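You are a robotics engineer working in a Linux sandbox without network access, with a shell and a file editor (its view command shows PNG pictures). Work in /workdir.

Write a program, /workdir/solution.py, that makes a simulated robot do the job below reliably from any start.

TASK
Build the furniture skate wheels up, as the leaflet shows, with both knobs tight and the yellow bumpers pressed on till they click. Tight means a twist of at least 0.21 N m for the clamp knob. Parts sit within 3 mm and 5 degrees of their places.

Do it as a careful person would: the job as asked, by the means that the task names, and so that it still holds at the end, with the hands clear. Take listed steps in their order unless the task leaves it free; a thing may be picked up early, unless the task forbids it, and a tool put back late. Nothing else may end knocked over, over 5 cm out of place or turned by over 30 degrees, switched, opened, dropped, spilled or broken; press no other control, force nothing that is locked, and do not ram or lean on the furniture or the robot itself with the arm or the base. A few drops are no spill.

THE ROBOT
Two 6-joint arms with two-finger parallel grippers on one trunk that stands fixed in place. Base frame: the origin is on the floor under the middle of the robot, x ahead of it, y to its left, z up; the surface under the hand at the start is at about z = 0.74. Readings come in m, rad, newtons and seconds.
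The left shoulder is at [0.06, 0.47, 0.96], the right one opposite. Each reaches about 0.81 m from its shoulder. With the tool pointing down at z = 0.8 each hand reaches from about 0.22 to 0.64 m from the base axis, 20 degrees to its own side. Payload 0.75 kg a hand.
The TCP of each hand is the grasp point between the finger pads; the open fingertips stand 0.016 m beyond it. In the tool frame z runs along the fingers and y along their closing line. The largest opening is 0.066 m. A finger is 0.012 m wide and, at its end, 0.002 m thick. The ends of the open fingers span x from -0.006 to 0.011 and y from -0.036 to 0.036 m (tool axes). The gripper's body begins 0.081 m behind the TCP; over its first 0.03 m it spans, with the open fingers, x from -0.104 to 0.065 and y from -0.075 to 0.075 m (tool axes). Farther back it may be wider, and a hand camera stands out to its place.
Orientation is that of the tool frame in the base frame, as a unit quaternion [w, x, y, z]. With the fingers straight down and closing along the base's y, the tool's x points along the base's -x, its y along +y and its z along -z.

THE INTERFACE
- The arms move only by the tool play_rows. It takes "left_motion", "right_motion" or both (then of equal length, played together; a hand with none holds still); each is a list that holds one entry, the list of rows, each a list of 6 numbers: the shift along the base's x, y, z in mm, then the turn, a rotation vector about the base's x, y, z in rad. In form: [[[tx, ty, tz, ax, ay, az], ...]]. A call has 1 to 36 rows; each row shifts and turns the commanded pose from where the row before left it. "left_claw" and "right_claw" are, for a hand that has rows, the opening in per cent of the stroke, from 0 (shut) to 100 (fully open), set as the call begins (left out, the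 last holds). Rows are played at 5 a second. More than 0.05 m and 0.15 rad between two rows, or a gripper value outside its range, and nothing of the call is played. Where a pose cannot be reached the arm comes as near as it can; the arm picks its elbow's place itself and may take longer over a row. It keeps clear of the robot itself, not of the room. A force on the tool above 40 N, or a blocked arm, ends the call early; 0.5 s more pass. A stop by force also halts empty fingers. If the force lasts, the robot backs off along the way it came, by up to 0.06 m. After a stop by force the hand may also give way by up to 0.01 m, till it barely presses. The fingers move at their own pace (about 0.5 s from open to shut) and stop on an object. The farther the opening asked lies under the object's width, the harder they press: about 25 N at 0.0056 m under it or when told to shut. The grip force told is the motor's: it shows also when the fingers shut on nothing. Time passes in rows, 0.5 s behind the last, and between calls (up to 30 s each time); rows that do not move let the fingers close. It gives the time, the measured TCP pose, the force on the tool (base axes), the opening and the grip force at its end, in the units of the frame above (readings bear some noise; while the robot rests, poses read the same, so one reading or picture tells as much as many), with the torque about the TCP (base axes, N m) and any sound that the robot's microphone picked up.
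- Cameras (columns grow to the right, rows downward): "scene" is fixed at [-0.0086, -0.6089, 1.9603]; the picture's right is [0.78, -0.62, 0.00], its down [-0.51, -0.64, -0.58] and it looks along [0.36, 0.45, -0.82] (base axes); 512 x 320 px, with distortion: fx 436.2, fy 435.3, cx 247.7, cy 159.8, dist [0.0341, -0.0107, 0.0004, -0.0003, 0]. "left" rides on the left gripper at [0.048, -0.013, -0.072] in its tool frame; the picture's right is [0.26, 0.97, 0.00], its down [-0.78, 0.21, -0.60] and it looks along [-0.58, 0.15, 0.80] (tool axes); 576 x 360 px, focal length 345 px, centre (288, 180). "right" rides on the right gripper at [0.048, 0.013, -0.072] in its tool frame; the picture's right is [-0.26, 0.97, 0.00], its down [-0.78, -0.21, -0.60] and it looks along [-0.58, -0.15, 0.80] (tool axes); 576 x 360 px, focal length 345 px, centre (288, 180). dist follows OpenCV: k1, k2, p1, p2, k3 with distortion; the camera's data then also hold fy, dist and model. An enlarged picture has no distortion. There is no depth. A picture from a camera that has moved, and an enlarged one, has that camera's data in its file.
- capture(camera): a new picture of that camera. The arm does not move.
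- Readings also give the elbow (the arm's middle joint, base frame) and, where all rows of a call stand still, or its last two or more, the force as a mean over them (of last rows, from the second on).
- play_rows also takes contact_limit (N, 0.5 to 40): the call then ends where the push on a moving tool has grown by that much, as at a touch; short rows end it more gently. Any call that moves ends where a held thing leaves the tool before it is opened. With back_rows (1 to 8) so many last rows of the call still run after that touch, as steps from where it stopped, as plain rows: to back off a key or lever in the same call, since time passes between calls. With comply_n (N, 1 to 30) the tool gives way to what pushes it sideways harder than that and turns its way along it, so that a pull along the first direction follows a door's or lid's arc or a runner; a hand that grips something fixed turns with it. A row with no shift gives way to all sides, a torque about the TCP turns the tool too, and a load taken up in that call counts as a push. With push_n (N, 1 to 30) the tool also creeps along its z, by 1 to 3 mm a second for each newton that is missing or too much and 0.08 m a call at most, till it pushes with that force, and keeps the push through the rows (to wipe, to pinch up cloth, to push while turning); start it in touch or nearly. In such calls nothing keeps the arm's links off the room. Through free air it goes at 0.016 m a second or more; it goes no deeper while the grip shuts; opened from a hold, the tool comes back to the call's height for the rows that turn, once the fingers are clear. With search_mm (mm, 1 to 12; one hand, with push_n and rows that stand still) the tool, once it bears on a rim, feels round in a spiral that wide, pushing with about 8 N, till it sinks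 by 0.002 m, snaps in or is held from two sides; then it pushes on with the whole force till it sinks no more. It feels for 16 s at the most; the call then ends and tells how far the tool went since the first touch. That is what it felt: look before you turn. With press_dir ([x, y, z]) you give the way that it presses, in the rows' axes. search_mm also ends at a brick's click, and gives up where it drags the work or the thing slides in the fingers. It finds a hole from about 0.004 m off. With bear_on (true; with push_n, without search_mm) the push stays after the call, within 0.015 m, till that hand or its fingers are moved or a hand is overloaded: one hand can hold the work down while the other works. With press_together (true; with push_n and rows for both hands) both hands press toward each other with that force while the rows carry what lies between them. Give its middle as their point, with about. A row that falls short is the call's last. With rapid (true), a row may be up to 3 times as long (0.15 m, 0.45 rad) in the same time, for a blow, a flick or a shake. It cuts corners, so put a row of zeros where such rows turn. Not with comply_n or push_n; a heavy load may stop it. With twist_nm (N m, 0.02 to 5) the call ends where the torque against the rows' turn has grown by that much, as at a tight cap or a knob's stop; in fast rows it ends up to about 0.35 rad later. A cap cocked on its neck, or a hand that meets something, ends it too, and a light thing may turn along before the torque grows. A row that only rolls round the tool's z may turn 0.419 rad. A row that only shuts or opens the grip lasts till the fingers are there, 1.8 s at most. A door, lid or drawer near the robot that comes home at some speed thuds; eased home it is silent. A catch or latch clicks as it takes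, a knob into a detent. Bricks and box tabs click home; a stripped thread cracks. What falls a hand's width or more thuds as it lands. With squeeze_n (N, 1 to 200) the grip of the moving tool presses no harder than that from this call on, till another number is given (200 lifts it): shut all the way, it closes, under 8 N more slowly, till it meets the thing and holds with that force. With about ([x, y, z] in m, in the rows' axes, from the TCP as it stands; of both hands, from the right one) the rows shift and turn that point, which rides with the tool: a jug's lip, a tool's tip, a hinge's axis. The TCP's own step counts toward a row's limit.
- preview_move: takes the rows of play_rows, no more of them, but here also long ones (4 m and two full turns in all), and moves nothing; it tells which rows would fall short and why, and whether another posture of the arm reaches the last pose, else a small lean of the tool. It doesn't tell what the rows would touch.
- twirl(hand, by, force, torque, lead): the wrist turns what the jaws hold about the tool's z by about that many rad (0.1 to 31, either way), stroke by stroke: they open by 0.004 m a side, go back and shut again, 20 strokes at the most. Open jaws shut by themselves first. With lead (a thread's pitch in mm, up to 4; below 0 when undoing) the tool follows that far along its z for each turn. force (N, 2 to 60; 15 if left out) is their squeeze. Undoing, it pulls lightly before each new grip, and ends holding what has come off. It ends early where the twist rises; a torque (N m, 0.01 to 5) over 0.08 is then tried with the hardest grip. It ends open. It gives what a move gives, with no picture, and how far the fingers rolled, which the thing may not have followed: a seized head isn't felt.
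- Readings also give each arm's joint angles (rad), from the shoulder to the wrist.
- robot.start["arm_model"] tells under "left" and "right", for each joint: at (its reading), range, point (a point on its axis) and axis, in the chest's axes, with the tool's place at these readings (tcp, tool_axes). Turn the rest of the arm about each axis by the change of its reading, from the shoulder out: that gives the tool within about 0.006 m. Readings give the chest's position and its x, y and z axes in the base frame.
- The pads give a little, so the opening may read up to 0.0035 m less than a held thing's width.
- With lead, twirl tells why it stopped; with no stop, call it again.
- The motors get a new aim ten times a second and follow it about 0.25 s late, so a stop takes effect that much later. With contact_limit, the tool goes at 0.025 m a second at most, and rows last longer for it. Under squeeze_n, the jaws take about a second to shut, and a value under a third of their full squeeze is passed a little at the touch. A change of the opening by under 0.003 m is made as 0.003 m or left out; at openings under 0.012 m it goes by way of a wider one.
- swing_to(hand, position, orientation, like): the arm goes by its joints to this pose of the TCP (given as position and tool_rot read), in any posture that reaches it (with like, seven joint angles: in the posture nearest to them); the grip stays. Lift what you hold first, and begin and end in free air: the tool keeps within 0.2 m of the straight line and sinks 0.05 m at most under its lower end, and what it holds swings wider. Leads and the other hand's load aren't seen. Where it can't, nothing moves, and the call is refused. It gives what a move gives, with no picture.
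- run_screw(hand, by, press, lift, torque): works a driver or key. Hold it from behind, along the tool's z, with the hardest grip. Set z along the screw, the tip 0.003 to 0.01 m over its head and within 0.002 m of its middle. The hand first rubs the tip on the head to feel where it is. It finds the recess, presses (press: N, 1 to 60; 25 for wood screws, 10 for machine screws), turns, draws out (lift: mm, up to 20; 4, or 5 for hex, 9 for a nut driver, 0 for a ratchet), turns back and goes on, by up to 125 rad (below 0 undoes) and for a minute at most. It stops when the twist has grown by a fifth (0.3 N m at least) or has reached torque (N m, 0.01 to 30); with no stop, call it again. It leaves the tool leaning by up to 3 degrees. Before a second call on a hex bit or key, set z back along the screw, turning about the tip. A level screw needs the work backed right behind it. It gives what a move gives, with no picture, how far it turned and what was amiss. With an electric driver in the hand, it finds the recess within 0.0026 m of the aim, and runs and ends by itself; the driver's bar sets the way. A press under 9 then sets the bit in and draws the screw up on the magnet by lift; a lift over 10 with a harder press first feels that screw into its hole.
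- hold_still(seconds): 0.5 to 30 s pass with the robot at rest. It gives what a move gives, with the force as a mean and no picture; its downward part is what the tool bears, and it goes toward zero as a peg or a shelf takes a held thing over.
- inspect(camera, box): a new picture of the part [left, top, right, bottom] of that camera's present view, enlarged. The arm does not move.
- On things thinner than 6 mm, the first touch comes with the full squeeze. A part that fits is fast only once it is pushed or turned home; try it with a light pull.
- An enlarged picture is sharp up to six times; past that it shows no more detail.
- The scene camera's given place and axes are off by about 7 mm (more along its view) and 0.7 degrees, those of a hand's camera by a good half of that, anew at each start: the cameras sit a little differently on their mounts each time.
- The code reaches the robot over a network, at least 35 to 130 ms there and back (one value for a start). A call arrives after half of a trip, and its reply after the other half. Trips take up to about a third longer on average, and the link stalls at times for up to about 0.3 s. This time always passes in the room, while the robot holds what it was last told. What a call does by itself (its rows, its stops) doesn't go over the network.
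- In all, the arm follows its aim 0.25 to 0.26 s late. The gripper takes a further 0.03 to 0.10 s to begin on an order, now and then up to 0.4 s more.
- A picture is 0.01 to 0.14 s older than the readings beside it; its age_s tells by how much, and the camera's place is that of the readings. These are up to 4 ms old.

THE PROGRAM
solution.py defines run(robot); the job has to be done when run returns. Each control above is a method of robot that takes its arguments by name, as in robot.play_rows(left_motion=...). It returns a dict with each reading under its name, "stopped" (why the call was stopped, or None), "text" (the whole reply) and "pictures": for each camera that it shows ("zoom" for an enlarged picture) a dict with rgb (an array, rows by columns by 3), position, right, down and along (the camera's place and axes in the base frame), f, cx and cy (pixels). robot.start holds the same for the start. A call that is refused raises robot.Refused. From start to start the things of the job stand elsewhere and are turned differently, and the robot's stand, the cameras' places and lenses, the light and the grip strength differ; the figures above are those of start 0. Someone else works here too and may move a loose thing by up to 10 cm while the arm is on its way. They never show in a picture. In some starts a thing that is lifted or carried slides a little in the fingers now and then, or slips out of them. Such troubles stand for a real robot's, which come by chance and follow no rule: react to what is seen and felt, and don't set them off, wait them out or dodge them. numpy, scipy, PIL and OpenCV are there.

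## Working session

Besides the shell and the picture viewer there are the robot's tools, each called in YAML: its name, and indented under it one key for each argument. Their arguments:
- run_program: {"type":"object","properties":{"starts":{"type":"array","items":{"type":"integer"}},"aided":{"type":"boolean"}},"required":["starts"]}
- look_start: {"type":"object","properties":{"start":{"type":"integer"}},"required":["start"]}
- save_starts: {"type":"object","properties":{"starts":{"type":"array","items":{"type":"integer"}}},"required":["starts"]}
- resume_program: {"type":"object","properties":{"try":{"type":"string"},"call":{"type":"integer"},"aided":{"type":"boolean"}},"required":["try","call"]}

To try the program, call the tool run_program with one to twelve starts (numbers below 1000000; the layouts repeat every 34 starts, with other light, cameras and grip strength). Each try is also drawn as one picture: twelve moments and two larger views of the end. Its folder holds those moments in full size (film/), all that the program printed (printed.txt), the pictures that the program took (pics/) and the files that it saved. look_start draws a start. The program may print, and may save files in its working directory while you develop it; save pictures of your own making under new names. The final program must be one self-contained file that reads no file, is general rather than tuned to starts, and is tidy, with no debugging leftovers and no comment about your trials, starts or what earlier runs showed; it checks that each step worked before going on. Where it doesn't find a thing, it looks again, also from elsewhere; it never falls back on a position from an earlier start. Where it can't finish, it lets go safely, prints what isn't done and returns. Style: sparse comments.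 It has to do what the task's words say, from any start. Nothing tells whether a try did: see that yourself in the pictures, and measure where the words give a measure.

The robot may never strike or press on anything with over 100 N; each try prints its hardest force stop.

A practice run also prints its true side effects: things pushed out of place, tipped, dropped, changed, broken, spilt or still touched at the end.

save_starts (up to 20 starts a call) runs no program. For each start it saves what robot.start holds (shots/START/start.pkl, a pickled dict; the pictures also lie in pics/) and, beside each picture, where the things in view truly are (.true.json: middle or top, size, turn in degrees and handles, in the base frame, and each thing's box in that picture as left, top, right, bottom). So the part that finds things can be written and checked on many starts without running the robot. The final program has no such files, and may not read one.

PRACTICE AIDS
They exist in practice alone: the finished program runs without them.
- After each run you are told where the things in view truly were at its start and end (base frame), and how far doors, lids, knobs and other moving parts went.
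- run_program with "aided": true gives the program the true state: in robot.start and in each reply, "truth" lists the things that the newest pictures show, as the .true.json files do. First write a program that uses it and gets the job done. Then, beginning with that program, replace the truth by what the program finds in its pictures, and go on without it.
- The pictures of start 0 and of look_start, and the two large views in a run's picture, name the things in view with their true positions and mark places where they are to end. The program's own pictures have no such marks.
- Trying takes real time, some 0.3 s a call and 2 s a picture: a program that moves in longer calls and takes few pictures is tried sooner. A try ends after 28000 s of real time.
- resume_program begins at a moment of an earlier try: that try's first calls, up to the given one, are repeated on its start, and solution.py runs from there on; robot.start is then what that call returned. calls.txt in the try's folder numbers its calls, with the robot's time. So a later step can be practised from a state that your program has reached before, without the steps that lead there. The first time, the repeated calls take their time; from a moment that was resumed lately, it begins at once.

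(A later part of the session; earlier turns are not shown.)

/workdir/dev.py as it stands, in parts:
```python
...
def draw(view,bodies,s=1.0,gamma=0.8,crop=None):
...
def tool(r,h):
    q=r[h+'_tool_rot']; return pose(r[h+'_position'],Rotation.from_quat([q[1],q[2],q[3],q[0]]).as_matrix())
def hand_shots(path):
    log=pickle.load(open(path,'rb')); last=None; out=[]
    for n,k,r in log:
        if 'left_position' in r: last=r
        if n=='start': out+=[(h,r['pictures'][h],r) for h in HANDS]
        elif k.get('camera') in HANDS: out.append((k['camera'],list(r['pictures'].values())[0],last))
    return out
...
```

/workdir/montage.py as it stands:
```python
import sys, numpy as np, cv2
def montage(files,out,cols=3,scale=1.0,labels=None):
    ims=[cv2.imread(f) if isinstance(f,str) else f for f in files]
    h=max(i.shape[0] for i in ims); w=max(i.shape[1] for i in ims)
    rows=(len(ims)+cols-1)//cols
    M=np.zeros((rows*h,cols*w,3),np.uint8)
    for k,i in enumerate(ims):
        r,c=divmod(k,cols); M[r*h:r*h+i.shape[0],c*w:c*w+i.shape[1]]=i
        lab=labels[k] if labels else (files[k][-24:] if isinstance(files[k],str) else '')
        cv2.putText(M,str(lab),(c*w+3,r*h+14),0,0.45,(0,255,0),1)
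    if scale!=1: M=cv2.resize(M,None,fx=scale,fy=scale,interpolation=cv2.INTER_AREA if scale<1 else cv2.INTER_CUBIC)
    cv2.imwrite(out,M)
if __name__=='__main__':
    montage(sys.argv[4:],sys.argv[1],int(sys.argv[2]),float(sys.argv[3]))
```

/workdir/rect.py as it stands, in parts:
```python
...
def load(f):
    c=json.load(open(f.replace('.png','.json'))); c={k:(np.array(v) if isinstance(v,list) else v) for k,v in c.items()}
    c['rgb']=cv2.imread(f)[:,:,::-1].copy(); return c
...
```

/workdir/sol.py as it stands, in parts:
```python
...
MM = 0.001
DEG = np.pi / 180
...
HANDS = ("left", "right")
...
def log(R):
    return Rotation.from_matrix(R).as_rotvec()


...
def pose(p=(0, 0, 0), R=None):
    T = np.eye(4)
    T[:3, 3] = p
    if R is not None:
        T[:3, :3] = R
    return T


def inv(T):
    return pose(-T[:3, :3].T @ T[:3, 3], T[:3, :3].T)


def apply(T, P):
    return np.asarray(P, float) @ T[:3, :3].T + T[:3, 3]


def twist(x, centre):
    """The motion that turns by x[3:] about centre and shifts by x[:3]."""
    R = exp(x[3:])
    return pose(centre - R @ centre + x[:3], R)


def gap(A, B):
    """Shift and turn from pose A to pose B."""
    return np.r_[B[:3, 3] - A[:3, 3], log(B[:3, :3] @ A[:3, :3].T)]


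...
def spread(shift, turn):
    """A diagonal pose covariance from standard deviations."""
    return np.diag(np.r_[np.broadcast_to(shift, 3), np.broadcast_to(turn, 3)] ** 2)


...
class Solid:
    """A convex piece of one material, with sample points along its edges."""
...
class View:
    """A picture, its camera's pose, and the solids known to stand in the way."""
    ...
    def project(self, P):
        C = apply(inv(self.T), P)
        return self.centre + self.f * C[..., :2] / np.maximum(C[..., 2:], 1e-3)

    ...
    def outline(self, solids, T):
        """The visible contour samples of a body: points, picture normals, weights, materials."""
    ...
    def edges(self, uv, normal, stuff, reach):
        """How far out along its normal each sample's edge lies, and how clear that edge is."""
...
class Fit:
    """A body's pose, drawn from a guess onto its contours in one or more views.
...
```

```bash
cd /workdir; cat >> dev.py <<'E'
from scipy.spatial import cKDTree
def tune(make,params,items,free=None,rounds=4,reach=3,cov=None,sig=1.0,pose_prior=None,verbose=True):
    """items: list of [view,T,(extra)] ; make(params,extra)->solids. Joint fit of the shape parameters and poses."""
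    free=free or list(params); cov=spread(0.01,0.1) if cov is None else cov
    for rnd in range(rounds):
        H=np.eye(len(free))/sig**2*0.05; g=np.zeros(len(free)); cache={}; tot=0;sq=0;sh=[]
        for it in items:
            v,T=it[:2]; ex=it[2] if len(it)>2 else None
            if ex not in cache: cache[ex]=[make(params,ex)]+[make({**params,k:params[k]+0.3},ex) for k in free]
            S=cache[ex]
            guess=T if pose_prior is None else it[3]
            f=Fit([v],S[0],T,cov,reaches=(reach+2,reach,2)); it[1]=T=f.T; sh.append(f.share)
            Q,n,w,st=v.outline(S[0],T)
            if len(Q)<10: continue
            P=apply(T,Q); uv=v.project(P); off,clear=v.edges(uv,n,st,reach)
            w=w*clear/(1+(off/1.5)**2)**2
            Jp=np.array([((v.project(apply(twist(np.eye(6)[i]*1e-5,T[:3,3]),P))-uv)*n).sum(1)/1e-5 for i in range(6)]).T
            Js=[]
            for S2 in S[1:]:
                Q2,n2,_,_=v.outline(S2,T); uv2=v.project(apply(T,Q2))
                d,j=cKDTree(np.c_[Q2*1000,n2*8]).query(np.c_[Q*1000,n*8])
                Js.append(np.where(d<3,((uv2[j]-uv)*n2[j]).sum(1),0)/0.3)
            Js=np.array(Js).T
            Pi=np.linalg.inv(cov); A=(Jp.T*w)@Jp+Pi; B=(Jp.T*w)@Js; gp=(Jp.T*w)@off
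            if pose_prior is not None: gp=gp+Pi@gap(T,guess)
            H+=(Js.T*w)@Js-B.T@np.linalg.solve(A,B); g+=(Js.T*w)@off-B.T@np.linalg.solve(A,gp)
            tot+=w.sum(); sq+=(w*off**2).sum()
        d=np.linalg.solve(H,g)
        for k,x in zip(free,d): params[k]+=float(np.clip(x,-1.5,1.5))
        if verbose and rnd in(0,rounds-1): print('rms %.2f share %.2f'%((sq/tot)**.5,np.mean(sh)),' '.join(f'{k}={params[k]:.2f}±{s:.2f}' for k,s in zip(free,np.sqrt(np.diag(np.linalg.inv(H))))))
    return params
E
cat > t.py <<'E'
from dev import *
# finger shape from start pictures: body frame = tool
MOUNT={}
d=pickle.load(open('shots/0/start.pkl','rb'))
for h in HANDS:
    Ms=[]
    for s in range(36):
        d=pickle.load(open(f'shots/{s}/start.pkl','rb')); Ms.append(inv(tool(d,h))@View(d['pictures'][h]).T)
    print(h,np.mean([M[:3,3] for M in Ms],0)*1000,np.std([M[:3,3] for M in Ms],0)*1000,log(Ms[0][:3,:3])/DEG,np.std([log(M[:3,:3]) for M in Ms],0)/DEG)
def make(p,w):
    out=[]
    for s in (-1,1):
        pts=[(p['x0'],0,16),(p['x1'],0,16),(p['x0'],p['t0'],16),(p['x1'],p['t0'],16),(p['X0'],0,-30),(p['X1'],0,-30),(p['X0'],p['t1'],-30),(p['X1'],p['t1'],-30)]
        P=np.array(pts,float); P[:,1]=s*(P[:,1]+w/2+p['dy']); P[:,2]+=p['dz']*(P[:,2]>0)
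        out.append(Solid(P*MM,'black',2*MM))
    return out
p=dict(x0=-5,x1=6,t0=1.5,X0=-19,X1=20,t1=17,dy=0,dz=0)
ims=[]
for s,h in ((26,'right'),(16,'right'),(21,'left'),(11,'left')):
    d=pickle.load(open(f'shots/{s}/start.pkl','rb')); v=View(d['pictures'][h])
    ims.append(draw(v,[(make(p,66),tool(d,h))],1.3))
montage(ims,'v/m.png',2)
E
python3 t.py
```

```text
left [ 48.46 -12.68 -73.07] [0.88 0.94 0.21] [-31.18 -24.01  72.32] [0.07 0.06 0.08]
right [ 48.3   12.7  -73.53] [0.8  0.64 0.51] [-25.61 -33.38 100.78] [0.05 0.07 0.07]
```

View /workdir/v/m.png

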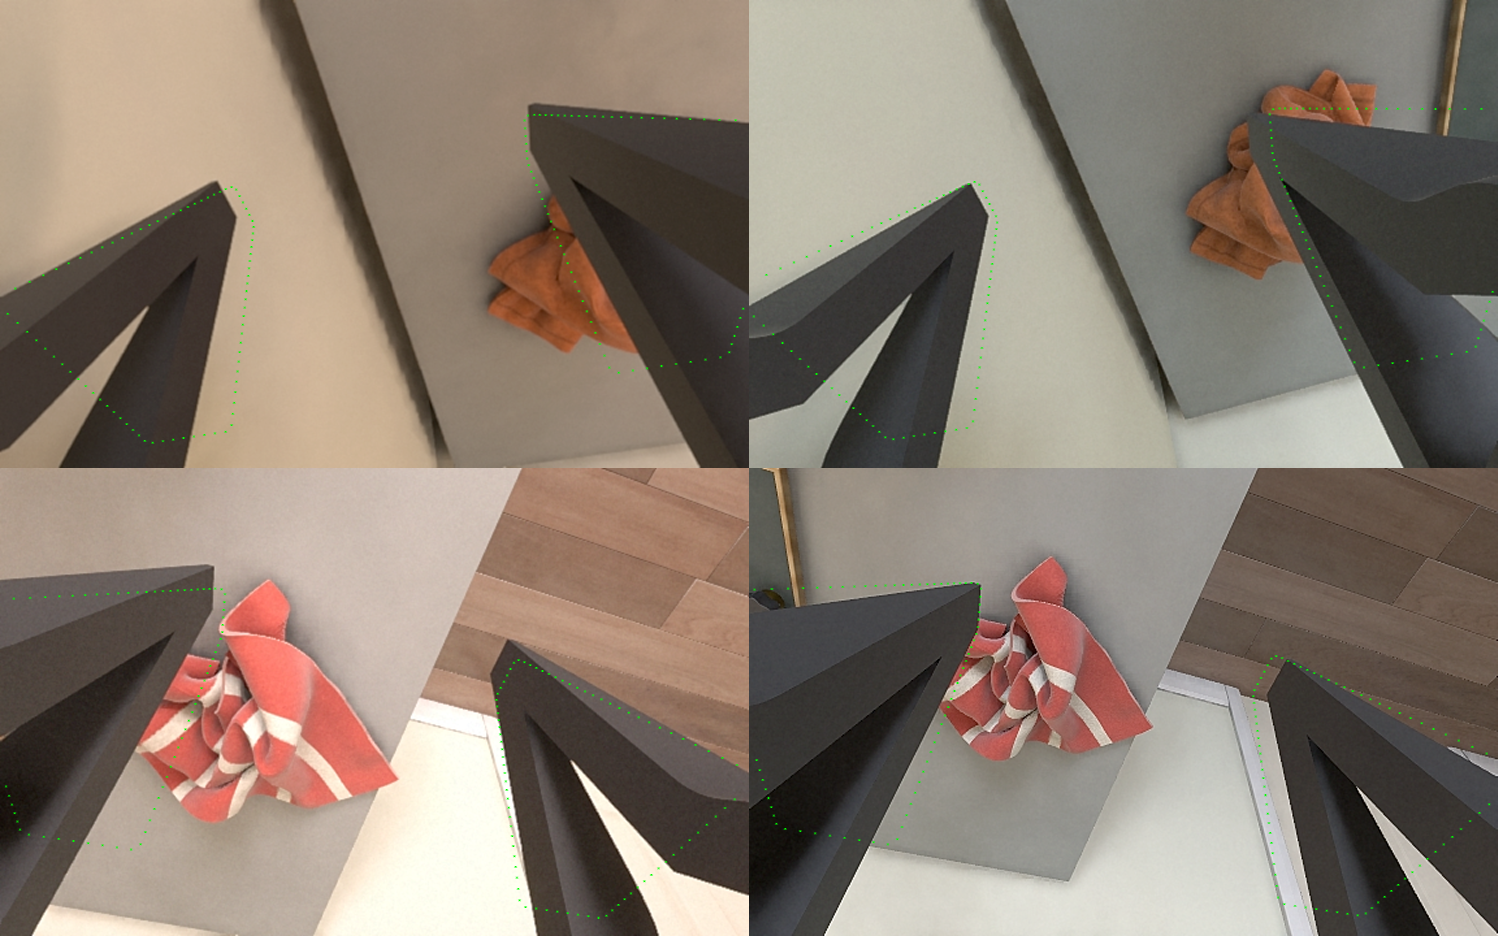

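```bash
cd /workdir; cat > t.py <<'E'
from dev import *
for f in ('runs/008_start11/log.pkl','runs/006_start1/log.pkl'):
  for hh in HANDS:
    print([tuple(((inv(tool(r,h))@View(s).T)[:3,3]*1000).round(1).tolist()) for h,s,r in hand_shots(f) if h==hh][:9])
def make(p,w):
    out=[]
    for s in (-1,1):
        pts=[(p['x0'],0,16),(p['x1'],0,16),(p['x0'],p['t0'],16),(p['x1'],p['t0'],16),(p['X0'],0,-60),(p['X1'],0,-60),(p['X0'],p['t1'],-60),(p['X1'],p['t1'],-60)]
        P=np.array(pts,float); P[:,1]=s*(P[:,1]+w/2+p['dy']+p['sk']*(P[:,2]<0)); P[:,2]+=p['dz']*(P[:,2]>0)
        S=Solid(P*MM,'black',1.5*MM); k=S.points[:,2]>-0.02
        for a in ('points','along','faces','outward','sharp'): setattr(S,a,getattr(S,a)[k])
        out.append(S)
    return out
p=dict(x0=-4,x1=6,t0=1.5,X0=-26,X1=28,t1=26,dy=0,dz=0,sk=0)
items=[]
for s in range(36):
    d=pickle.load(open(f'shots/{s}/start.pkl','rb'))
    for h in HANDS:
        v=View(d['pictures'][h]); T=tool(d,h)
        f=Fit([v],make(p,66),T,spread(0.003,0.004),v.T[:3,3],reaches=(30,20,12,8,5,3))
        items.append([v,f.T,66,T])
def tr(it):
    return gap(it[3],it[1])
import dev
tune(make,p,items,rounds=8,cov=spread(0.0025,0.004),pose_prior=True,reach=4)
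G=np.array([np.r_[apply(inv(it[3]),it[1][:3,3])*1000,log(it[3][:3,:3].T@it[1][:3,:3])/DEG] for it in items]); print(G.mean(0),G.std(0))
ims=[draw(it[0],[(make(p,66),it[1])],0.8) for it in items[:12]]
montage(ims,'v/m.png',4)
E
python3 t.py
```

```text
[(48.3, -13.7, -73.0), (48.1, -11.4, -71.8), (48.5, -11.7, -73.1), (49.1, -11.6, -72.5), (48.1, -11.8, -72.4), (48.9, -11.3, -72.5), (48.7, -10.7, -72.8), (47.8, -11.9, -72.8), (48.3, -11.0, -73.1)]
[(47.8, 13.1, -73.8), (49.4, 12.3, -73.4), (49.7, 12.3, -72.9), (50.0, 12.1, -72.7), (49.5, 12.7, -72.5)]
[(47.0, -13.1, -73.0), (47.5, -11.5, -72.2), (47.8, -12.0, -72.6), (47.8, -11.5, -72.6)]
[(48.6, 13.5, -73.3), (48.5, 13.6, -73.3), (48.2, 13.8, -74.2), (47.8, 13.4, -73.2), (48.5, 13.8, -73.5), (48.0, 13.6, -73.3), (47.5, 13.1, -73.6)]
rms 1.02 share 0.29 x0=-2.50±0.94 x1=7.50±0.77 t0=3.00±0.25 X0=-24.50±1.48 X1=29.50±0.48 t1=24.50±1.13 dy=-1.50±0.60 dz=-1.50±1.58 sk=1.50±0.39
rms 0.41 share 0.82 x0=6.45±0.91 x1=14.81±0.74 t0=1.53±0.10 X0=-14.87±1.42 X1=27.26±0.53 t1=21.88±0.80 dy=-5.46±0.58 dz=-12.00±1.59 sk=5.75±0.20
[-0.02  0.16 -3.6   0.   -0.15  0.01] [2.77 2.88 3.58 0.17 0.11 0.22]
```

View /workdir/v/m.png

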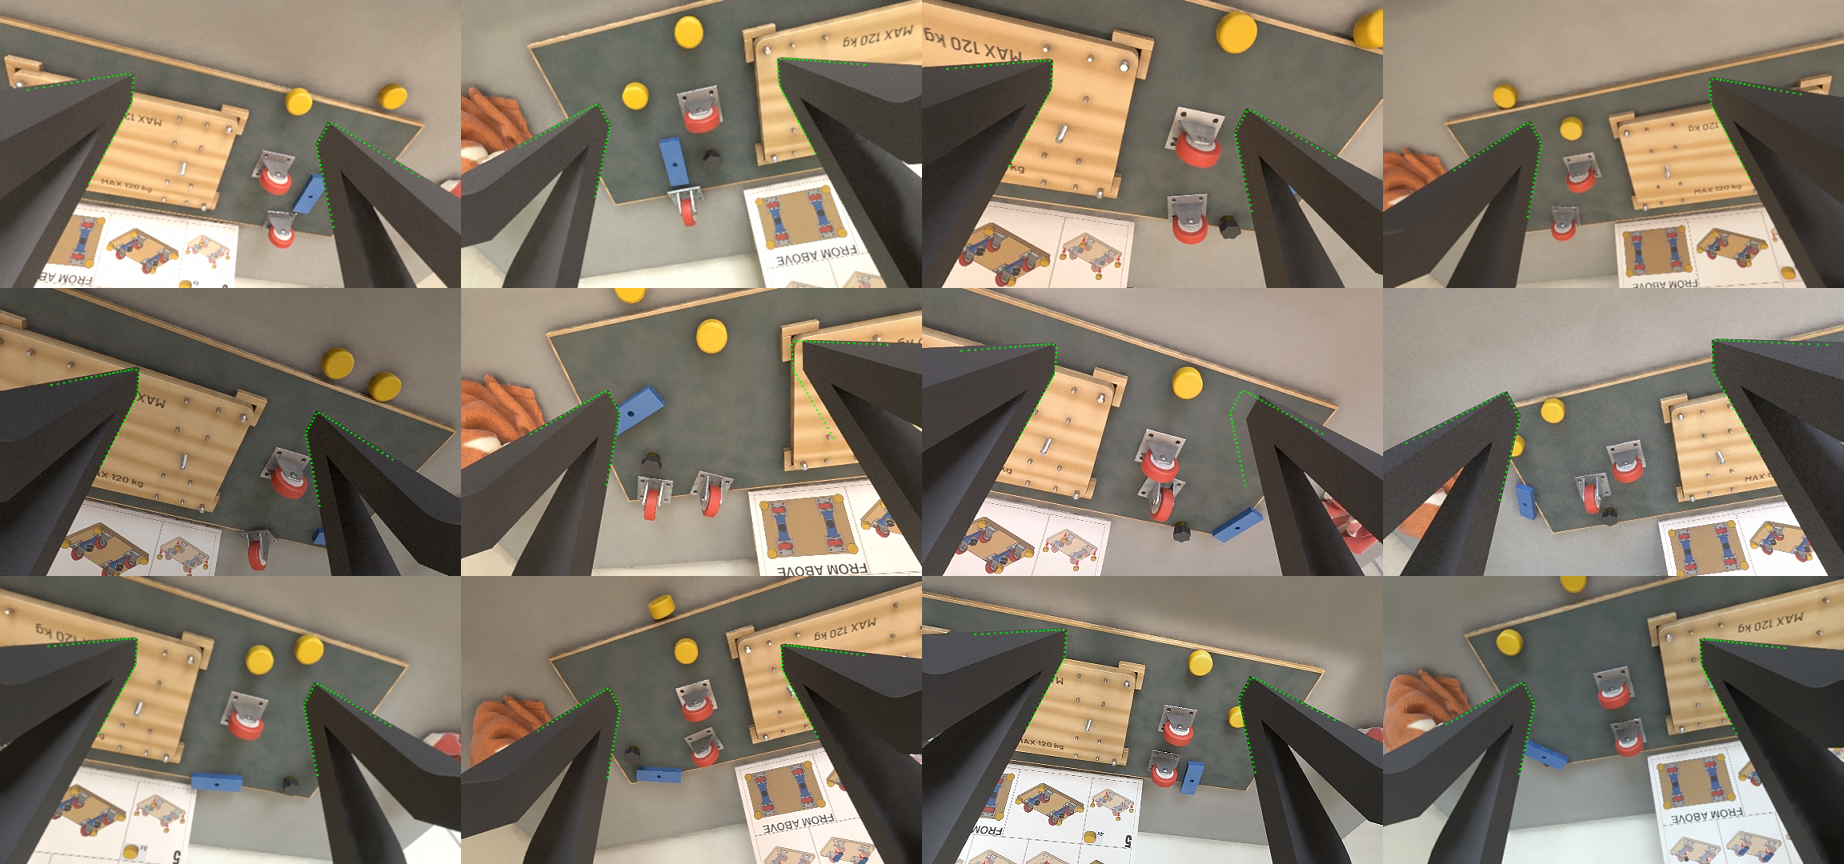

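```bash
cd /workdir; cat > t.py <<'E'
from dev import *
def make(p,w):
    out=[]
    for s in (-1,1):
        pts=[(p['x0'],0,16),(p['x1'],0,16),(p['x0'],p['t0'],16),(p['x1'],p['t0'],16),(p['X0'],0,-60),(p['X1'],0,-60),(p['X0'],p['t1'],-60),(p['X1'],p['t1'],-60)]
        P=np.array(pts,float); P[:,1]=s*(P[:,1]+w/2+p['dy']+p['sk']*(P[:,2]<0))
        S=Solid(P*MM,'black',1.5*MM); k=S.points[:,2]>-0.022
        for a in ('points','along','faces','outward','sharp'): setattr(S,a,getattr(S,a)[k])
        out.append(S)
    return out
V=[]
for s in range(36):
    d=pickle.load(open(f'shots/{s}/start.pkl','rb'))
    for h in HANDS: V.append((View(d['pictures'][h]),tool(d,h)))
for dy in (0,-1.5):
    p=dict(x0=-4,x1=6,t0=1.7,X0=-26,X1=26,t1=24,dy=dy,sk=7)
    items=[]
    for v,T in V:
        f=max((Fit([v],make(p,66),T@pose(np.array(o)*MM),spread(0.004,0.004),v.T[:3,3],reaches=(24,12,8,5,3)) for o in [(0,0,0),(0,0,5),(0,0,-5)]),key=lambda f:f.share)
        items.append([v,f.T,66,T])
    tune(make,p,items,['x0','t0','X0','X1','t1','sk'],rounds=6,cov=spread(0.004,0.001),reach=4)
    G=np.array([np.r_[apply(inv(it[3]),it[1][:3,3])*1000,log(it[3][:3,:3].T@it[1][:3,:3])/DEG] for it in items]); print(G[::2].mean(0),G[1::2].mean(0),G.std(0),abs(G).max(0))
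E
python3 t.py
```

```text
rms 0.75 share 0.59 x0=-3.34±0.07 t0=2.87±0.26 X0=-27.50±0.24 X1=24.86±0.23 t1=23.27±0.65 sk=6.99±0.12
rms 0.23 share 0.88 x0=-3.96±0.04 t0=1.79±0.09 X0=-29.91±0.17 X1=22.11±0.12 t1=26.69±0.32 sk=7.10±0.08
[ 2.74  0.4  -0.37  0.    0.3   0.07] [ 1.56  0.1   0.01  0.    0.33 -0.05] [3.39 2.63 4.35 0.14 0.07 0.2 ] [ 9.74  6.06 10.24  0.4   0.46  0.6 ]
rms 0.78 share 0.57 x0=-3.07±0.07 t0=2.71±0.22 X0=-27.50±0.22 X1=24.84±0.22 t1=23.12±0.65 sk=7.02±0.11
rms 0.23 share 0.86 x0=-3.50±0.04 t0=1.74±0.08 X0=-29.59±0.16 X1=22.05±0.12 t1=26.80±0.32 sk=7.18±0.08
[ 4.42 -0.07 -4.09  0.01  0.3   0.06] [ 3.19  0.48 -3.56 -0.01  0.33 -0.03] [3.1  2.39 4.45 0.14 0.07 0.18] [11.22  6.4  12.19  0.42  0.44  0.51]
```

```bash
cd /workdir; ls -la . src runs; wc -l src/*.py dev.py exlib.py exp.py
```

```text
.:
total 124
drwxr-xr-x  8 agent agent  4096 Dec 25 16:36 .
drwxr-xr-x 22 root  root   4096 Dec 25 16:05 ..
-rw-r--r--  1 agent agent    28 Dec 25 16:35 build.sh
-rw-r--r--  1 agent agent  3582 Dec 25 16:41 dev.py
-rw-r--r--  1 agent agent  1868 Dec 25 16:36 exlib.py
-rw-r--r--  1 agent agent  1396 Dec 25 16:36 exp.py
-rw-r--r--  1 agent agent  1249 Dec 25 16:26 kin.py
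-rw-r--r--  1 agent agent   983 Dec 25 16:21 kin_test.py
-rw-r--r--  1 agent agent  1995 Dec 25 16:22 lib0.py
-rw-r--r--  1 agent agent   780 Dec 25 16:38 load.txt
-rw-r--r--  1 agent agent   789 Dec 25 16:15 montage.py
drwxr-xr-x  2 agent agent  4096 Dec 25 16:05 pics
-rw-r--r--  1 agent agent   609 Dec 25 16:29 rect.py
drwxr-xr-x 13 agent agent  4096 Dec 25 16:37 runs
drwxr-xr-x 38 agent agent  4096 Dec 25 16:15 shots
-rw-r--r--  1 agent agent 16819 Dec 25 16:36 sol.py
-rw-r--r--  1 agent agent 20083 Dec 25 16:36 solution.py
drwxr-xr-x  2 agent agent  4096 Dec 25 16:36 src
drwxr-xr-x  3 agent agent  4096 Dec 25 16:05 start0
-rw-r--r--  1 agent agent  1226 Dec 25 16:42 t.py
-rw-r--r--  1 agent agent   515 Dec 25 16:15 truths.py
drwxr-xr-x  2 agent agent  4096 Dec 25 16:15 v

runs:
total 52
drwxr-xr-x 13 agent agent 4096 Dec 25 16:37 .
drwxr-xr-x  8 agent agent 4096 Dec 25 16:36 ..
drwxr-xr-x  3 agent agent 4096 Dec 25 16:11 002_start1
drwxr-xr-x  4 agent agent 4096 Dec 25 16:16 004_start11
drwxr-xr-x  4 agent agent 4096 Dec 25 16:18 005_start11
drwxr-xr-x  4 agent agent 4096 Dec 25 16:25 006_start1
drwxr-xr-x  4 agent agent 4096 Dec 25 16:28 007_start12
drwxr-xr-x  4 agent agent 4096 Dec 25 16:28 007_start14
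drwxr-xr-x  4 agent agent 4096 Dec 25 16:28 007_start23
drwxr-xr-x  4 agent agent 4096 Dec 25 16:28 007_start29
drwxr-xr-x  4 agent agent 4096 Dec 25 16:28 007_start4
drwxr-xr-x  4 agent agent 4096 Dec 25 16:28 007_start6
drwxr-xr-x  4 agent agent 4096 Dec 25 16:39 008_start11

src:
total 32
drwxr-xr-x 2 agent agent 4096 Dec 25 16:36 .
drwxr-xr-x 8 agent agent 4096 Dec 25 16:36 ..
-rw-r--r-- 1 agent agent 2159 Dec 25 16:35 a_base.py
-rw-r--r-- 1 agent agent 4585 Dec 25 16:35 b_models.py
-rw-r--r-- 1 agent agent 7088 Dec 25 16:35 c_vision.py
-rw-r--r-- 1 agent agent 2987 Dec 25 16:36 d_kin.py
  100 src/a_base.py
   89 src/b_models.py
  140 src/c_vision.py
   61 src/d_kin.py
   57 dev.py
   33 exlib.py
   21 exp.py
  501 total
```

```bash
cd /workdir; cat src/a_base.py src/b_models.py
```

```text
"""Builds the furniture skate: castors, keeper bars, clamp knobs, corner bumpers."""
import itertools

import cv2
import numpy as np
from scipy import ndimage
from scipy.spatial import ConvexHull
from scipy.spatial.transform import Rotation

MM = 0.001
DEG = np.pi / 180
UP = np.array([0.0, 0.0, 1.0])
HANDS = ("left", "right")


# ---------------------------------------------------------------- geometry

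def unit(v):
    return v / np.linalg.norm(v, axis=-1, keepdims=True)


def exp(w):
    return cv2.Rodrigues(np.asarray(w, float))[0]


def log(R):
    return Rotation.from_matrix(R).as_rotvec()


def rot_y(a):
    c, s = np.cos(a), np.sin(a)
    return np.array([[c, 0, s], [0, 1, 0], [-s, 0, c]])


def rot_z(a):
    c, s = np.cos(a), np.sin(a)
    return np.array([[c, -s, 0], [s, c, 0], [0, 0, 1]])


def pose(p=(0, 0, 0), R=None):
    T = np.eye(4)
    T[:3, 3] = p
    if R is not None:
        T[:3, :3] = R
    return T


def inv(T):
    return pose(-T[:3, :3].T @ T[:3, 3], T[:3, :3].T)


def apply(T, P):
    return np.asarray(P, float) @ T[:3, :3].T + T[:3, 3]


def twist(x, centre):
    """The motion that turns by x[3:] about centre and shifts by x[:3]."""
    R = exp(x[3:])
    return pose(centre - R @ centre + x[:3], R)


def gap(A, B):
    """Shift and turn from pose A to pose B."""
    return np.r_[B[:3, 3] - A[:3, 3], log(B[:3, :3] @ A[:3, :3].T)]


def blend(A, B, t):
    d = gap(A, B) * t
    return pose(A[:3, 3] + d[:3], exp(d[3:]) @ A[:3, :3])


def shifted(T, d):
    return pose(d) @ T


def wrap(a, period=2 * np.pi):
    return (a + period / 2) % period - period / 2


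def yaw_of(T):
    return np.arctan2(T[1, 0], T[0, 0])


def lean_of(T):
    return np.arccos(np.clip(T[2, 2], -1, 1))


def turn_between(a, b):
    axis = np.cross(a, b)
    s = np.linalg.norm(axis)
    return exp(axis / s * np.arctan2(s, a @ b)) if s > 1e-9 else np.eye(3)


def spread(shift, turn):
    """A diagonal pose covariance from standard deviations."""
    return np.diag(np.r_[np.broadcast_to(shift, 3), np.broadcast_to(turn, 3)] ** 2)


def grid(*axes):
    return np.stack(np.meshgrid(*axes, indexing="ij"), -1).reshape(-1, len(axes))


# ---------------------------------------------------------------- shapes

class Solid:
    """A convex piece of one material, with sample points along its edges."""

    def __init__(self, points, stuff, step=1.5 * MM, creases=False, traced=True, hides=True):
        hull = ConvexHull(points)
        _, first, face = np.unique(hull.equations.round(5), axis=0, return_index=True, return_inverse=True)
        self.planes, self.corners = hull.equations[first], hull.points[hull.vertices]
        self.stuff, self.creases, self.traced, self.hides = stuff, creases, traced, hides
        self.middle = (self.corners.max(0) + self.corners.min(0)) / 2
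        self.radius = np.linalg.norm(self.corners - self.middle, axis=1).max()
        face, P, along, faces = face.ravel(), [], [], []
        for i, (tri, others) in enumerate(zip(hull.simplices, hull.neighbors)):
            for k, j in enumerate(others):
                if face[i] < face[j]:
                    a, b = hull.points[np.delete(tri, k)]
                    n = max(1, round(np.linalg.norm(b - a) / step))
                    P.append(a + np.outer((np.arange(n) + 0.5) / n, b - a))
                    along += [(b - a) / n] * n
                    faces += [(face[i], face[j])] * n
        self.points, self.along, self.faces = np.vstack(P), np.array(along), np.array(faces)
        normals = self.planes[self.faces, :3]
        self.outward = unit(normals.sum(1))
        self.sharp = (normals[:, 0] * normals[:, 1]).sum(1) < 0.3

    def blocks(self, eye, P):
        """Which of the sight lines from eye to the points P pass through this solid."""
        d = P - eye
        hit = np.linalg.norm(np.cross(unit(d), self.middle - eye), axis=1) < self.radius
        if hit.any():
            rate = d[hit] @ self.planes[:, :3].T
            t = -(self.planes[:, :3] @ eye + self.planes[:, 3]) / np.where(rate == 0, 1e-12, rate)
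            enter = np.maximum(np.where(rate < 0, t, -np.inf).max(1), 0)
            hit[hit] = enter < np.minimum(np.where(rate >= 0, t, np.inf).min(1), 1)
        return hit


def box(x, y, z):
    return grid(x, y, z) * MM


def lathe(profile, at=(0, 0), sides=32):
    """Points of an upright body of revolution from (radius, height) pairs in mm."""
    a = np.arange(sides) * 2 * np.pi / sides
    grow = 1 + (np.pi / sides) ** 2 / 3
    return np.vstack([np.c_[at[0] + r * grow * np.cos(a), at[1] + r * grow * np.sin(a), 0 * a + z]
                      for r, z in profile]) * MM


def rounded(x, y, r, z):
    return np.vstack([lathe([(r, z[0]), (r, z[1])], at, 16) for at in grid((r - x, x - r), (r - y, y - r))])


def about_axle(profile, sides=40):
    return lathe(profile, sides=sides)[:, ::-1] + (0, 0, AXLE)


# The deck's frame: origin in the middle of its top, x along its short side.
BOARD_Z, TABLE_Z = -18 * MM, -32 * MM
STUDS = grid([0], (-85, 85))
CASTOR_SEATS = grid((-64, 64), (-85, 85))
HOLES = grid((-22, 22), (-20, 20))
PINS = (CASTOR_SEATS[:, None] + HOLES).reshape(-1, 2)
PEGS = grid((-87, 87), (-137, 137))
PIN_TOP, PEG_TOP, STUD_TOP = 8 * MM, 12 * MM, 29 * MM
PLATE, AXLE = 3 * MM, 34 * MM

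JIG = [Solid(box((sx * a, sx * b), (sy * c, sy * d), (-18, -8)), "wood", traced=False)
       for sx, sy in grid((-1, 1), (-1, 1)) for a, b, c, d in ((101, 111, 121, 161), (71, 101, 151, 161))]
BOARD = [Solid(box((-155, 155), (-440, 440), (-32, -18.1)), "wood", 3 * MM, traced=False),
         Solid(box((-151, 151), (-436, 436), (-18.1, -18)), "mat", 3 * MM)]
DECK = ([Solid(rounded(100, 150, 12, (-18, 0)), "wood", 2 * MM)]
        + [Solid(lathe([(2.5, 0), (2.5, 5.5), (1.4, 8)], at, 12), "steel") for at in PINS]
        + [Solid(lathe([(5, 0), (5, 8), (3, 12)], at, 16), "steel") for at in PEGS]
        + [Solid(lathe([(4, 0), (4, 28), (3, 29)], at, 16), "steel") for at in STUDS])
BENCH = DECK + BOARD + JIG

# A part's frame: origin in the middle of its underside, z up, x along the axle or the bar.
CASTOR = ([Solid(about_axle([(22.5, -9), (25, -6.5), (25, 6.5), (22.5, 9)]), "red"),
           Solid(box((-30, 30), (-29, 29), (0, 3)), "plate")]
          + [Solid(np.vstack([box((s * 11, s * 13.5), (-20, 20), [3]), box((s * 11, s * 13.5), (-8, 8), [43])]),
                   "steel", traced=False) for s in (-1, 1)]
          + [Solid(about_axle([(17, -9.5), (17, 9.5)], 24), "steel", traced=False)])
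BAR = [Solid(box((-46, 46), (-16, 16), (0, 12)), "blue")]
KNOB = [Solid(lathe([(15, 12), (15, 26)]), "black"), Solid(lathe([(10, 0), (10, 12)]), "yellow")]
BUMPER = [Solid(lathe([(15.5, 0), (17.5, 2), (17.5, 17), (16.6, 19.1), (14.5, 20)]), "yellow")]
```

```bash
cd /workdir; cat src/c_vision.py src/d_kin.py
```

```text
# ---------------------------------------------------------------- pictures

def ramp(x, lo, hi):
    return np.clip((x - lo) / (hi - lo), 0, 1).astype(np.float32)


class View:
    """A picture, its camera's pose, and the solids known to stand in the way."""

    def __init__(self, shot, T=None):
        self.rgb = shot["rgb"].astype(np.float32)
        self.f, self.centre = shot["f"], np.array([shot["cx"], shot["cy"]]) - 0.5
        self.size = np.array(self.rgb.shape[1::-1])
        self.T = pose(shot["position"], np.c_[shot["right"], shot["down"], shot["along"]]) if T is None else T
        self.screens = []
        r, g, b = np.log(cv2.GaussianBlur(self.rgb, (0, 0), 0.8) + 6).transpose(2, 0, 1)
        yellow = ramp(g - b - 0.8 * (r - g), 0.45, 0.75) * ramp(r - g, -0.1, 0.05)
        red = ramp(r - g, 0.55, 0.85)
        blue = ramp(b - r, 0.25, 0.6)
        wood = ramp(r - b, 0.25, 0.6) * (1 - red) * (1 - yellow)
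        plain = (1 - red) * (1 - yellow) * (1 - blue)
        self.maps = {"yellow": yellow, "red": red, "blue": blue, "wood": wood,
                     "mat": plain * (1 - wood) * ramp(g, 4.9, 4.4),
                     "steel": plain * ramp(r - b + 0.6 * g, 3.9, 3.1),
                     "black": plain * ramp(g, 4.7, 3.6)}

    def project(self, P):
        C = apply(inv(self.T), P)
        return self.centre + self.f * C[..., :2] / np.maximum(C[..., 2:], 1e-3)

    def holds(self, uv, rim=0):
        return ((uv >= rim) & (uv <= self.size - 1 - rim)).all(-1)

    def rays(self, uv):
        uv = np.asarray(uv, float)
        return np.concatenate([(uv - self.centre) / self.f, np.ones_like(uv[..., :1])], -1) @ self.T[:3, :3].T

    def on_level(self, uv, z):
        d = self.rays(uv)
        return self.T[:3, 3] + d * (z - self.T[2, 3]) / np.minimum(d[..., 2:], -1e-3)

    def hidden(self, P, bodies):
        out = np.zeros(len(P), bool)
        for solids, T in bodies:
            eye, Q = apply(inv(T), self.T[:3, 3]), apply(inv(T), P)
            for solid in solids:
                if solid.hides and len(P):
                    out |= solid.blocks(eye, Q)
        return out

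    def outline(self, solids, T):
        """The visible contour samples of a body: points, picture normals, weights, materials."""
        eye, parts = apply(inv(T), self.T[:3, 3]), []
        for s in solids:
            if s.traced:
                front = (s.planes[:, :3] @ eye + s.planes[:, 3] > 0)[s.faces]
                rim = front[:, 0] != front[:, 1]
                use = rim | (front[:, 0] & s.sharp & s.creases)
                parts.append((s.points[use], s.along[use], s.outward[use], np.where(rim[use], s.stuff, "")))
        Q, along, outward, stuff = (np.concatenate(x) for x in zip(*parts))
        P = apply(T, Q)
        uv = self.project(P)
        tangent = self.project(apply(T, Q + along * 0.1)) - uv
        length = np.linalg.norm(tangent, axis=1) + 1e-9
        normal = tangent[:, ::-1] * (1, -1) / length[:, None]
        lifted = apply(T, Q + outward * 0.3 * MM)
        normal *= np.where(((self.project(lifted) - uv) * normal).sum(1) < 0, -1, 1)[:, None]
        keep = self.holds(uv, 3) & (apply(inv(self.T), P)[:, 2] > 0.01)
        keep[keep] = ~self.hidden(lifted[keep], [(solids, T)] + self.screens)
        return Q[keep], normal[keep], np.minimum(length[keep] * 10 / 4, 1), stuff[keep]

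    def across(self, image, uv, normal, steps):
        side = normal[:, ::-1] * (1, -1)
        at = (uv[:, None] + steps[:, None] * normal[:, None]).astype(np.float32)
        return sum(cv2.remap(image, at + (k * side[:, None]).astype(np.float32), None, cv2.INTER_LINEAR,
                             borderMode=cv2.BORDER_REPLICATE) for k in (-1, 0, 1)) / 3

    def edges(self, uv, normal, stuff, reach):
        """How far out along its normal each sample's edge lies, and how clear that edge is."""
        pad = 6
        steps = np.arange(-2 * reach - pad, 2 * reach + pad + 1) / 2
        colour = self.across(self.rgb, uv, normal, steps)
        slope = ndimage.gaussian_filter1d(colour, 1.6, axis=1, order=1)
        change = np.linalg.norm(slope, axis=2)
        tint = slope / (ndimage.gaussian_filter1d(colour, 1.6, axis=1) + 20)
        shade = tint.mean(2, keepdims=True)
        score = np.minimum(np.sqrt(shade[..., 0] ** 2 + 6 * ((tint - shade) ** 2).sum(2)) * 16, 1)
        for name in self.maps.keys() & set(stuff):
            use = stuff == name
            inside = self.across(self.maps[name], uv[use], normal[use], steps)
            score[use] = -ndimage.gaussian_filter1d(inside, 2.6, axis=1, order=1) * 8
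        score = np.clip(score, 0, 1)[:, pad:-pad]
        best = (score * np.exp(-0.5 * (steps[pad:-pad] / reach) ** 2)).argmax(1)
        row = np.arange(len(uv))[:, None]
        near = best[:, None] + pad + np.arange(-3, 4)
        top = near[row[:, 0], change[row, near].argmax(1)]
        a, b, c = change[row, top[:, None] + (-1, 0, 1)].T
        offset = steps[top] + 0.25 * np.clip((a - c) / np.minimum(a - 2 * b + c, -1e-6), -1, 1)
        return offset, ramp(score[row[:, 0], best], 0.08, 0.4)


class Fit:
    """A body's pose, drawn from a guess onto its contours in one or more views.

    cov is the guess's covariance: shift and turn about centre, in the views' axes."""

    def __init__(self, views, solids, guess, cov, centre=None, reaches=(14, 9, 5, 3, 2)):
        centre = guess[:3, 3] if centre is None else centre
        prior, x = np.linalg.inv(cov), np.zeros(6)
        self.cov, self.share, self.count = cov, 0.0, 0.0
        for reach in reaches:
            T, found = twist(x, centre) @ guess, []
            for view in views:
                Q, normal, weight, stuff = view.outline(solids, T)
                if len(Q):
                    uv = view.project(apply(T, Q))
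                    offset, clear = view.edges(uv, normal, stuff, reach)
                    found.append((view, Q, normal, weight, clear, (uv * normal).sum(1) + offset))
            if not found:
                break
            scale = max(0.7, reach / 3)
            for _ in range(4):
                T, H, g, good = twist(x, centre) @ guess, prior.copy(), -prior @ x, 0.0
                for view, Q, normal, weight, clear, seen in found:
                    P = apply(T, Q)
                    miss = seen - (view.project(P) * normal).sum(1)
                    C = apply(inv(view.T), P)
                    push = np.c_[normal, -(normal * C[:, :2]).sum(1) / C[:, 2]] * view.f / C[:, 2:]
                    push = push @ view.T[:3, :3].T
                    J = np.c_[push, np.cross(P - centre - x[:3], push)]
                    w = weight * clear / (1 + (miss / (2 * scale)) ** 2) ** 2 / (2 * scale) ** 2
                    H += (J.T * w) @ J
                    g += (J.T * w) @ miss
                    good += (weight * clear)[abs(miss) < 1.3].sum()
                x = x + np.linalg.solve(H, g)
            self.cov, self.count = np.linalg.inv(H), good
            self.share = good / sum(f[3].sum() for f in found)
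        self.x, self.T = x, twist(x, centre) @ guess


# ---------------------------------------------------------------- arm

class Chain:
    """The kinematics of one arm. With all joints at zero it points straight up."""

    def __init__(self, model, chest):
        real = [i for i, axis in enumerate(model["axis"]) if np.linalg.norm(axis) > 0.5]
        T, points, signs = np.eye(4), [], []
        for i, k in zip(real, (2, 1, 1, 2, 1, 2)):
            point, axis = np.array(model["point"][i]), np.array(model["axis"][i])
            points.append(apply(T, point))
            signs.append(np.sign((T[:3, :3] @ axis)[k]))
            T = T @ twist(np.r_[0, 0, 0, -model["at"][i] * unit(axis)], point)
        self.real, self.signs = real, np.array(signs)
        self.shoulder = points[1] + np.round(chest, 3)
        self.upper = (points[2] - points[1]) * (1, 0, 1)
        self.fore = points[4][2] - points[2][2]
        self.hand = apply(T, model["tcp"])[2] - points[4][2]
        self.limits = np.sort(np.array(model["range"])[real] * self.signs[:, None], axis=1)
        self.span = np.linalg.norm(self.upper) + self.fore

    def frames(self, q):
        """The tool's pose, and a point on and the direction of each joint's axis."""
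        R1 = rot_z(q[0])
        R2 = R1 @ rot_y(q[1])
        R3 = R2 @ rot_y(q[2])
        R5 = R3 @ rot_z(q[3]) @ rot_y(q[4])
        elbow = self.shoulder + R2 @ self.upper
        wrist = elbow + R3[:, 2] * self.fore
        points = np.array([self.shoulder, self.shoulder, elbow, wrist, wrist, wrist])
        axes = np.array([UP, R1[:, 1], R1[:, 1], R3[:, 2], R5[:, 1], R5[:, 2]])
        return pose(wrist + R5[:, 2] * self.hand, R5 @ rot_z(q[5])), points, axes

    def tool(self, q):
        return self.frames(q)[0]

    def jacobian(self, q):
        T, points, axes = self.frames(q)
        return np.c_[np.cross(axes, T[:3, 3] - points), axes].T

    def stretch(self, T):
        return np.linalg.norm(T[:3, 3] - T[:3, 2] * self.hand - self.shoulder)

    def joints(self, T):
        """The joint angles for a tool pose; beyond its reach the arm is stretched toward it."""
        w = T[:3, 3] - T[:3, 2] * self.hand - self.shoulder
        upper, kink = np.linalg.norm(self.upper), np.arctan2(self.upper[0], self.upper[2])
        bend = np.arccos(np.clip((w @ w - upper ** 2 - self.fore ** 2) / (2 * upper * self.fore), -1, 1))
        waist = np.arctan2(w[1], w[0])
        lift = (np.arctan2(np.hypot(w[0], w[1]), w[2]) - kink
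                - np.arctan2(self.fore * np.sin(bend), upper + self.fore * np.cos(bend)))
        M = (rot_z(waist) @ rot_y(lift + bend + kink)).T @ T[:3, :3]
        return np.array([waist, lift, bend + kink, np.arctan2(M[1, 2], M[0, 2]),
                         np.arccos(np.clip(M[2, 2], -1, 1)), np.arctan2(M[2, 1], -M[2, 0])])


def aim(p, heading, tilt, roll=0.0):
    """A tool pose leaning by tilt toward heading. With roll pi the camera rides on the upper side."""
    return pose(p, rot_z(heading) @ rot_y(np.pi - tilt) @ rot_z(roll))
```

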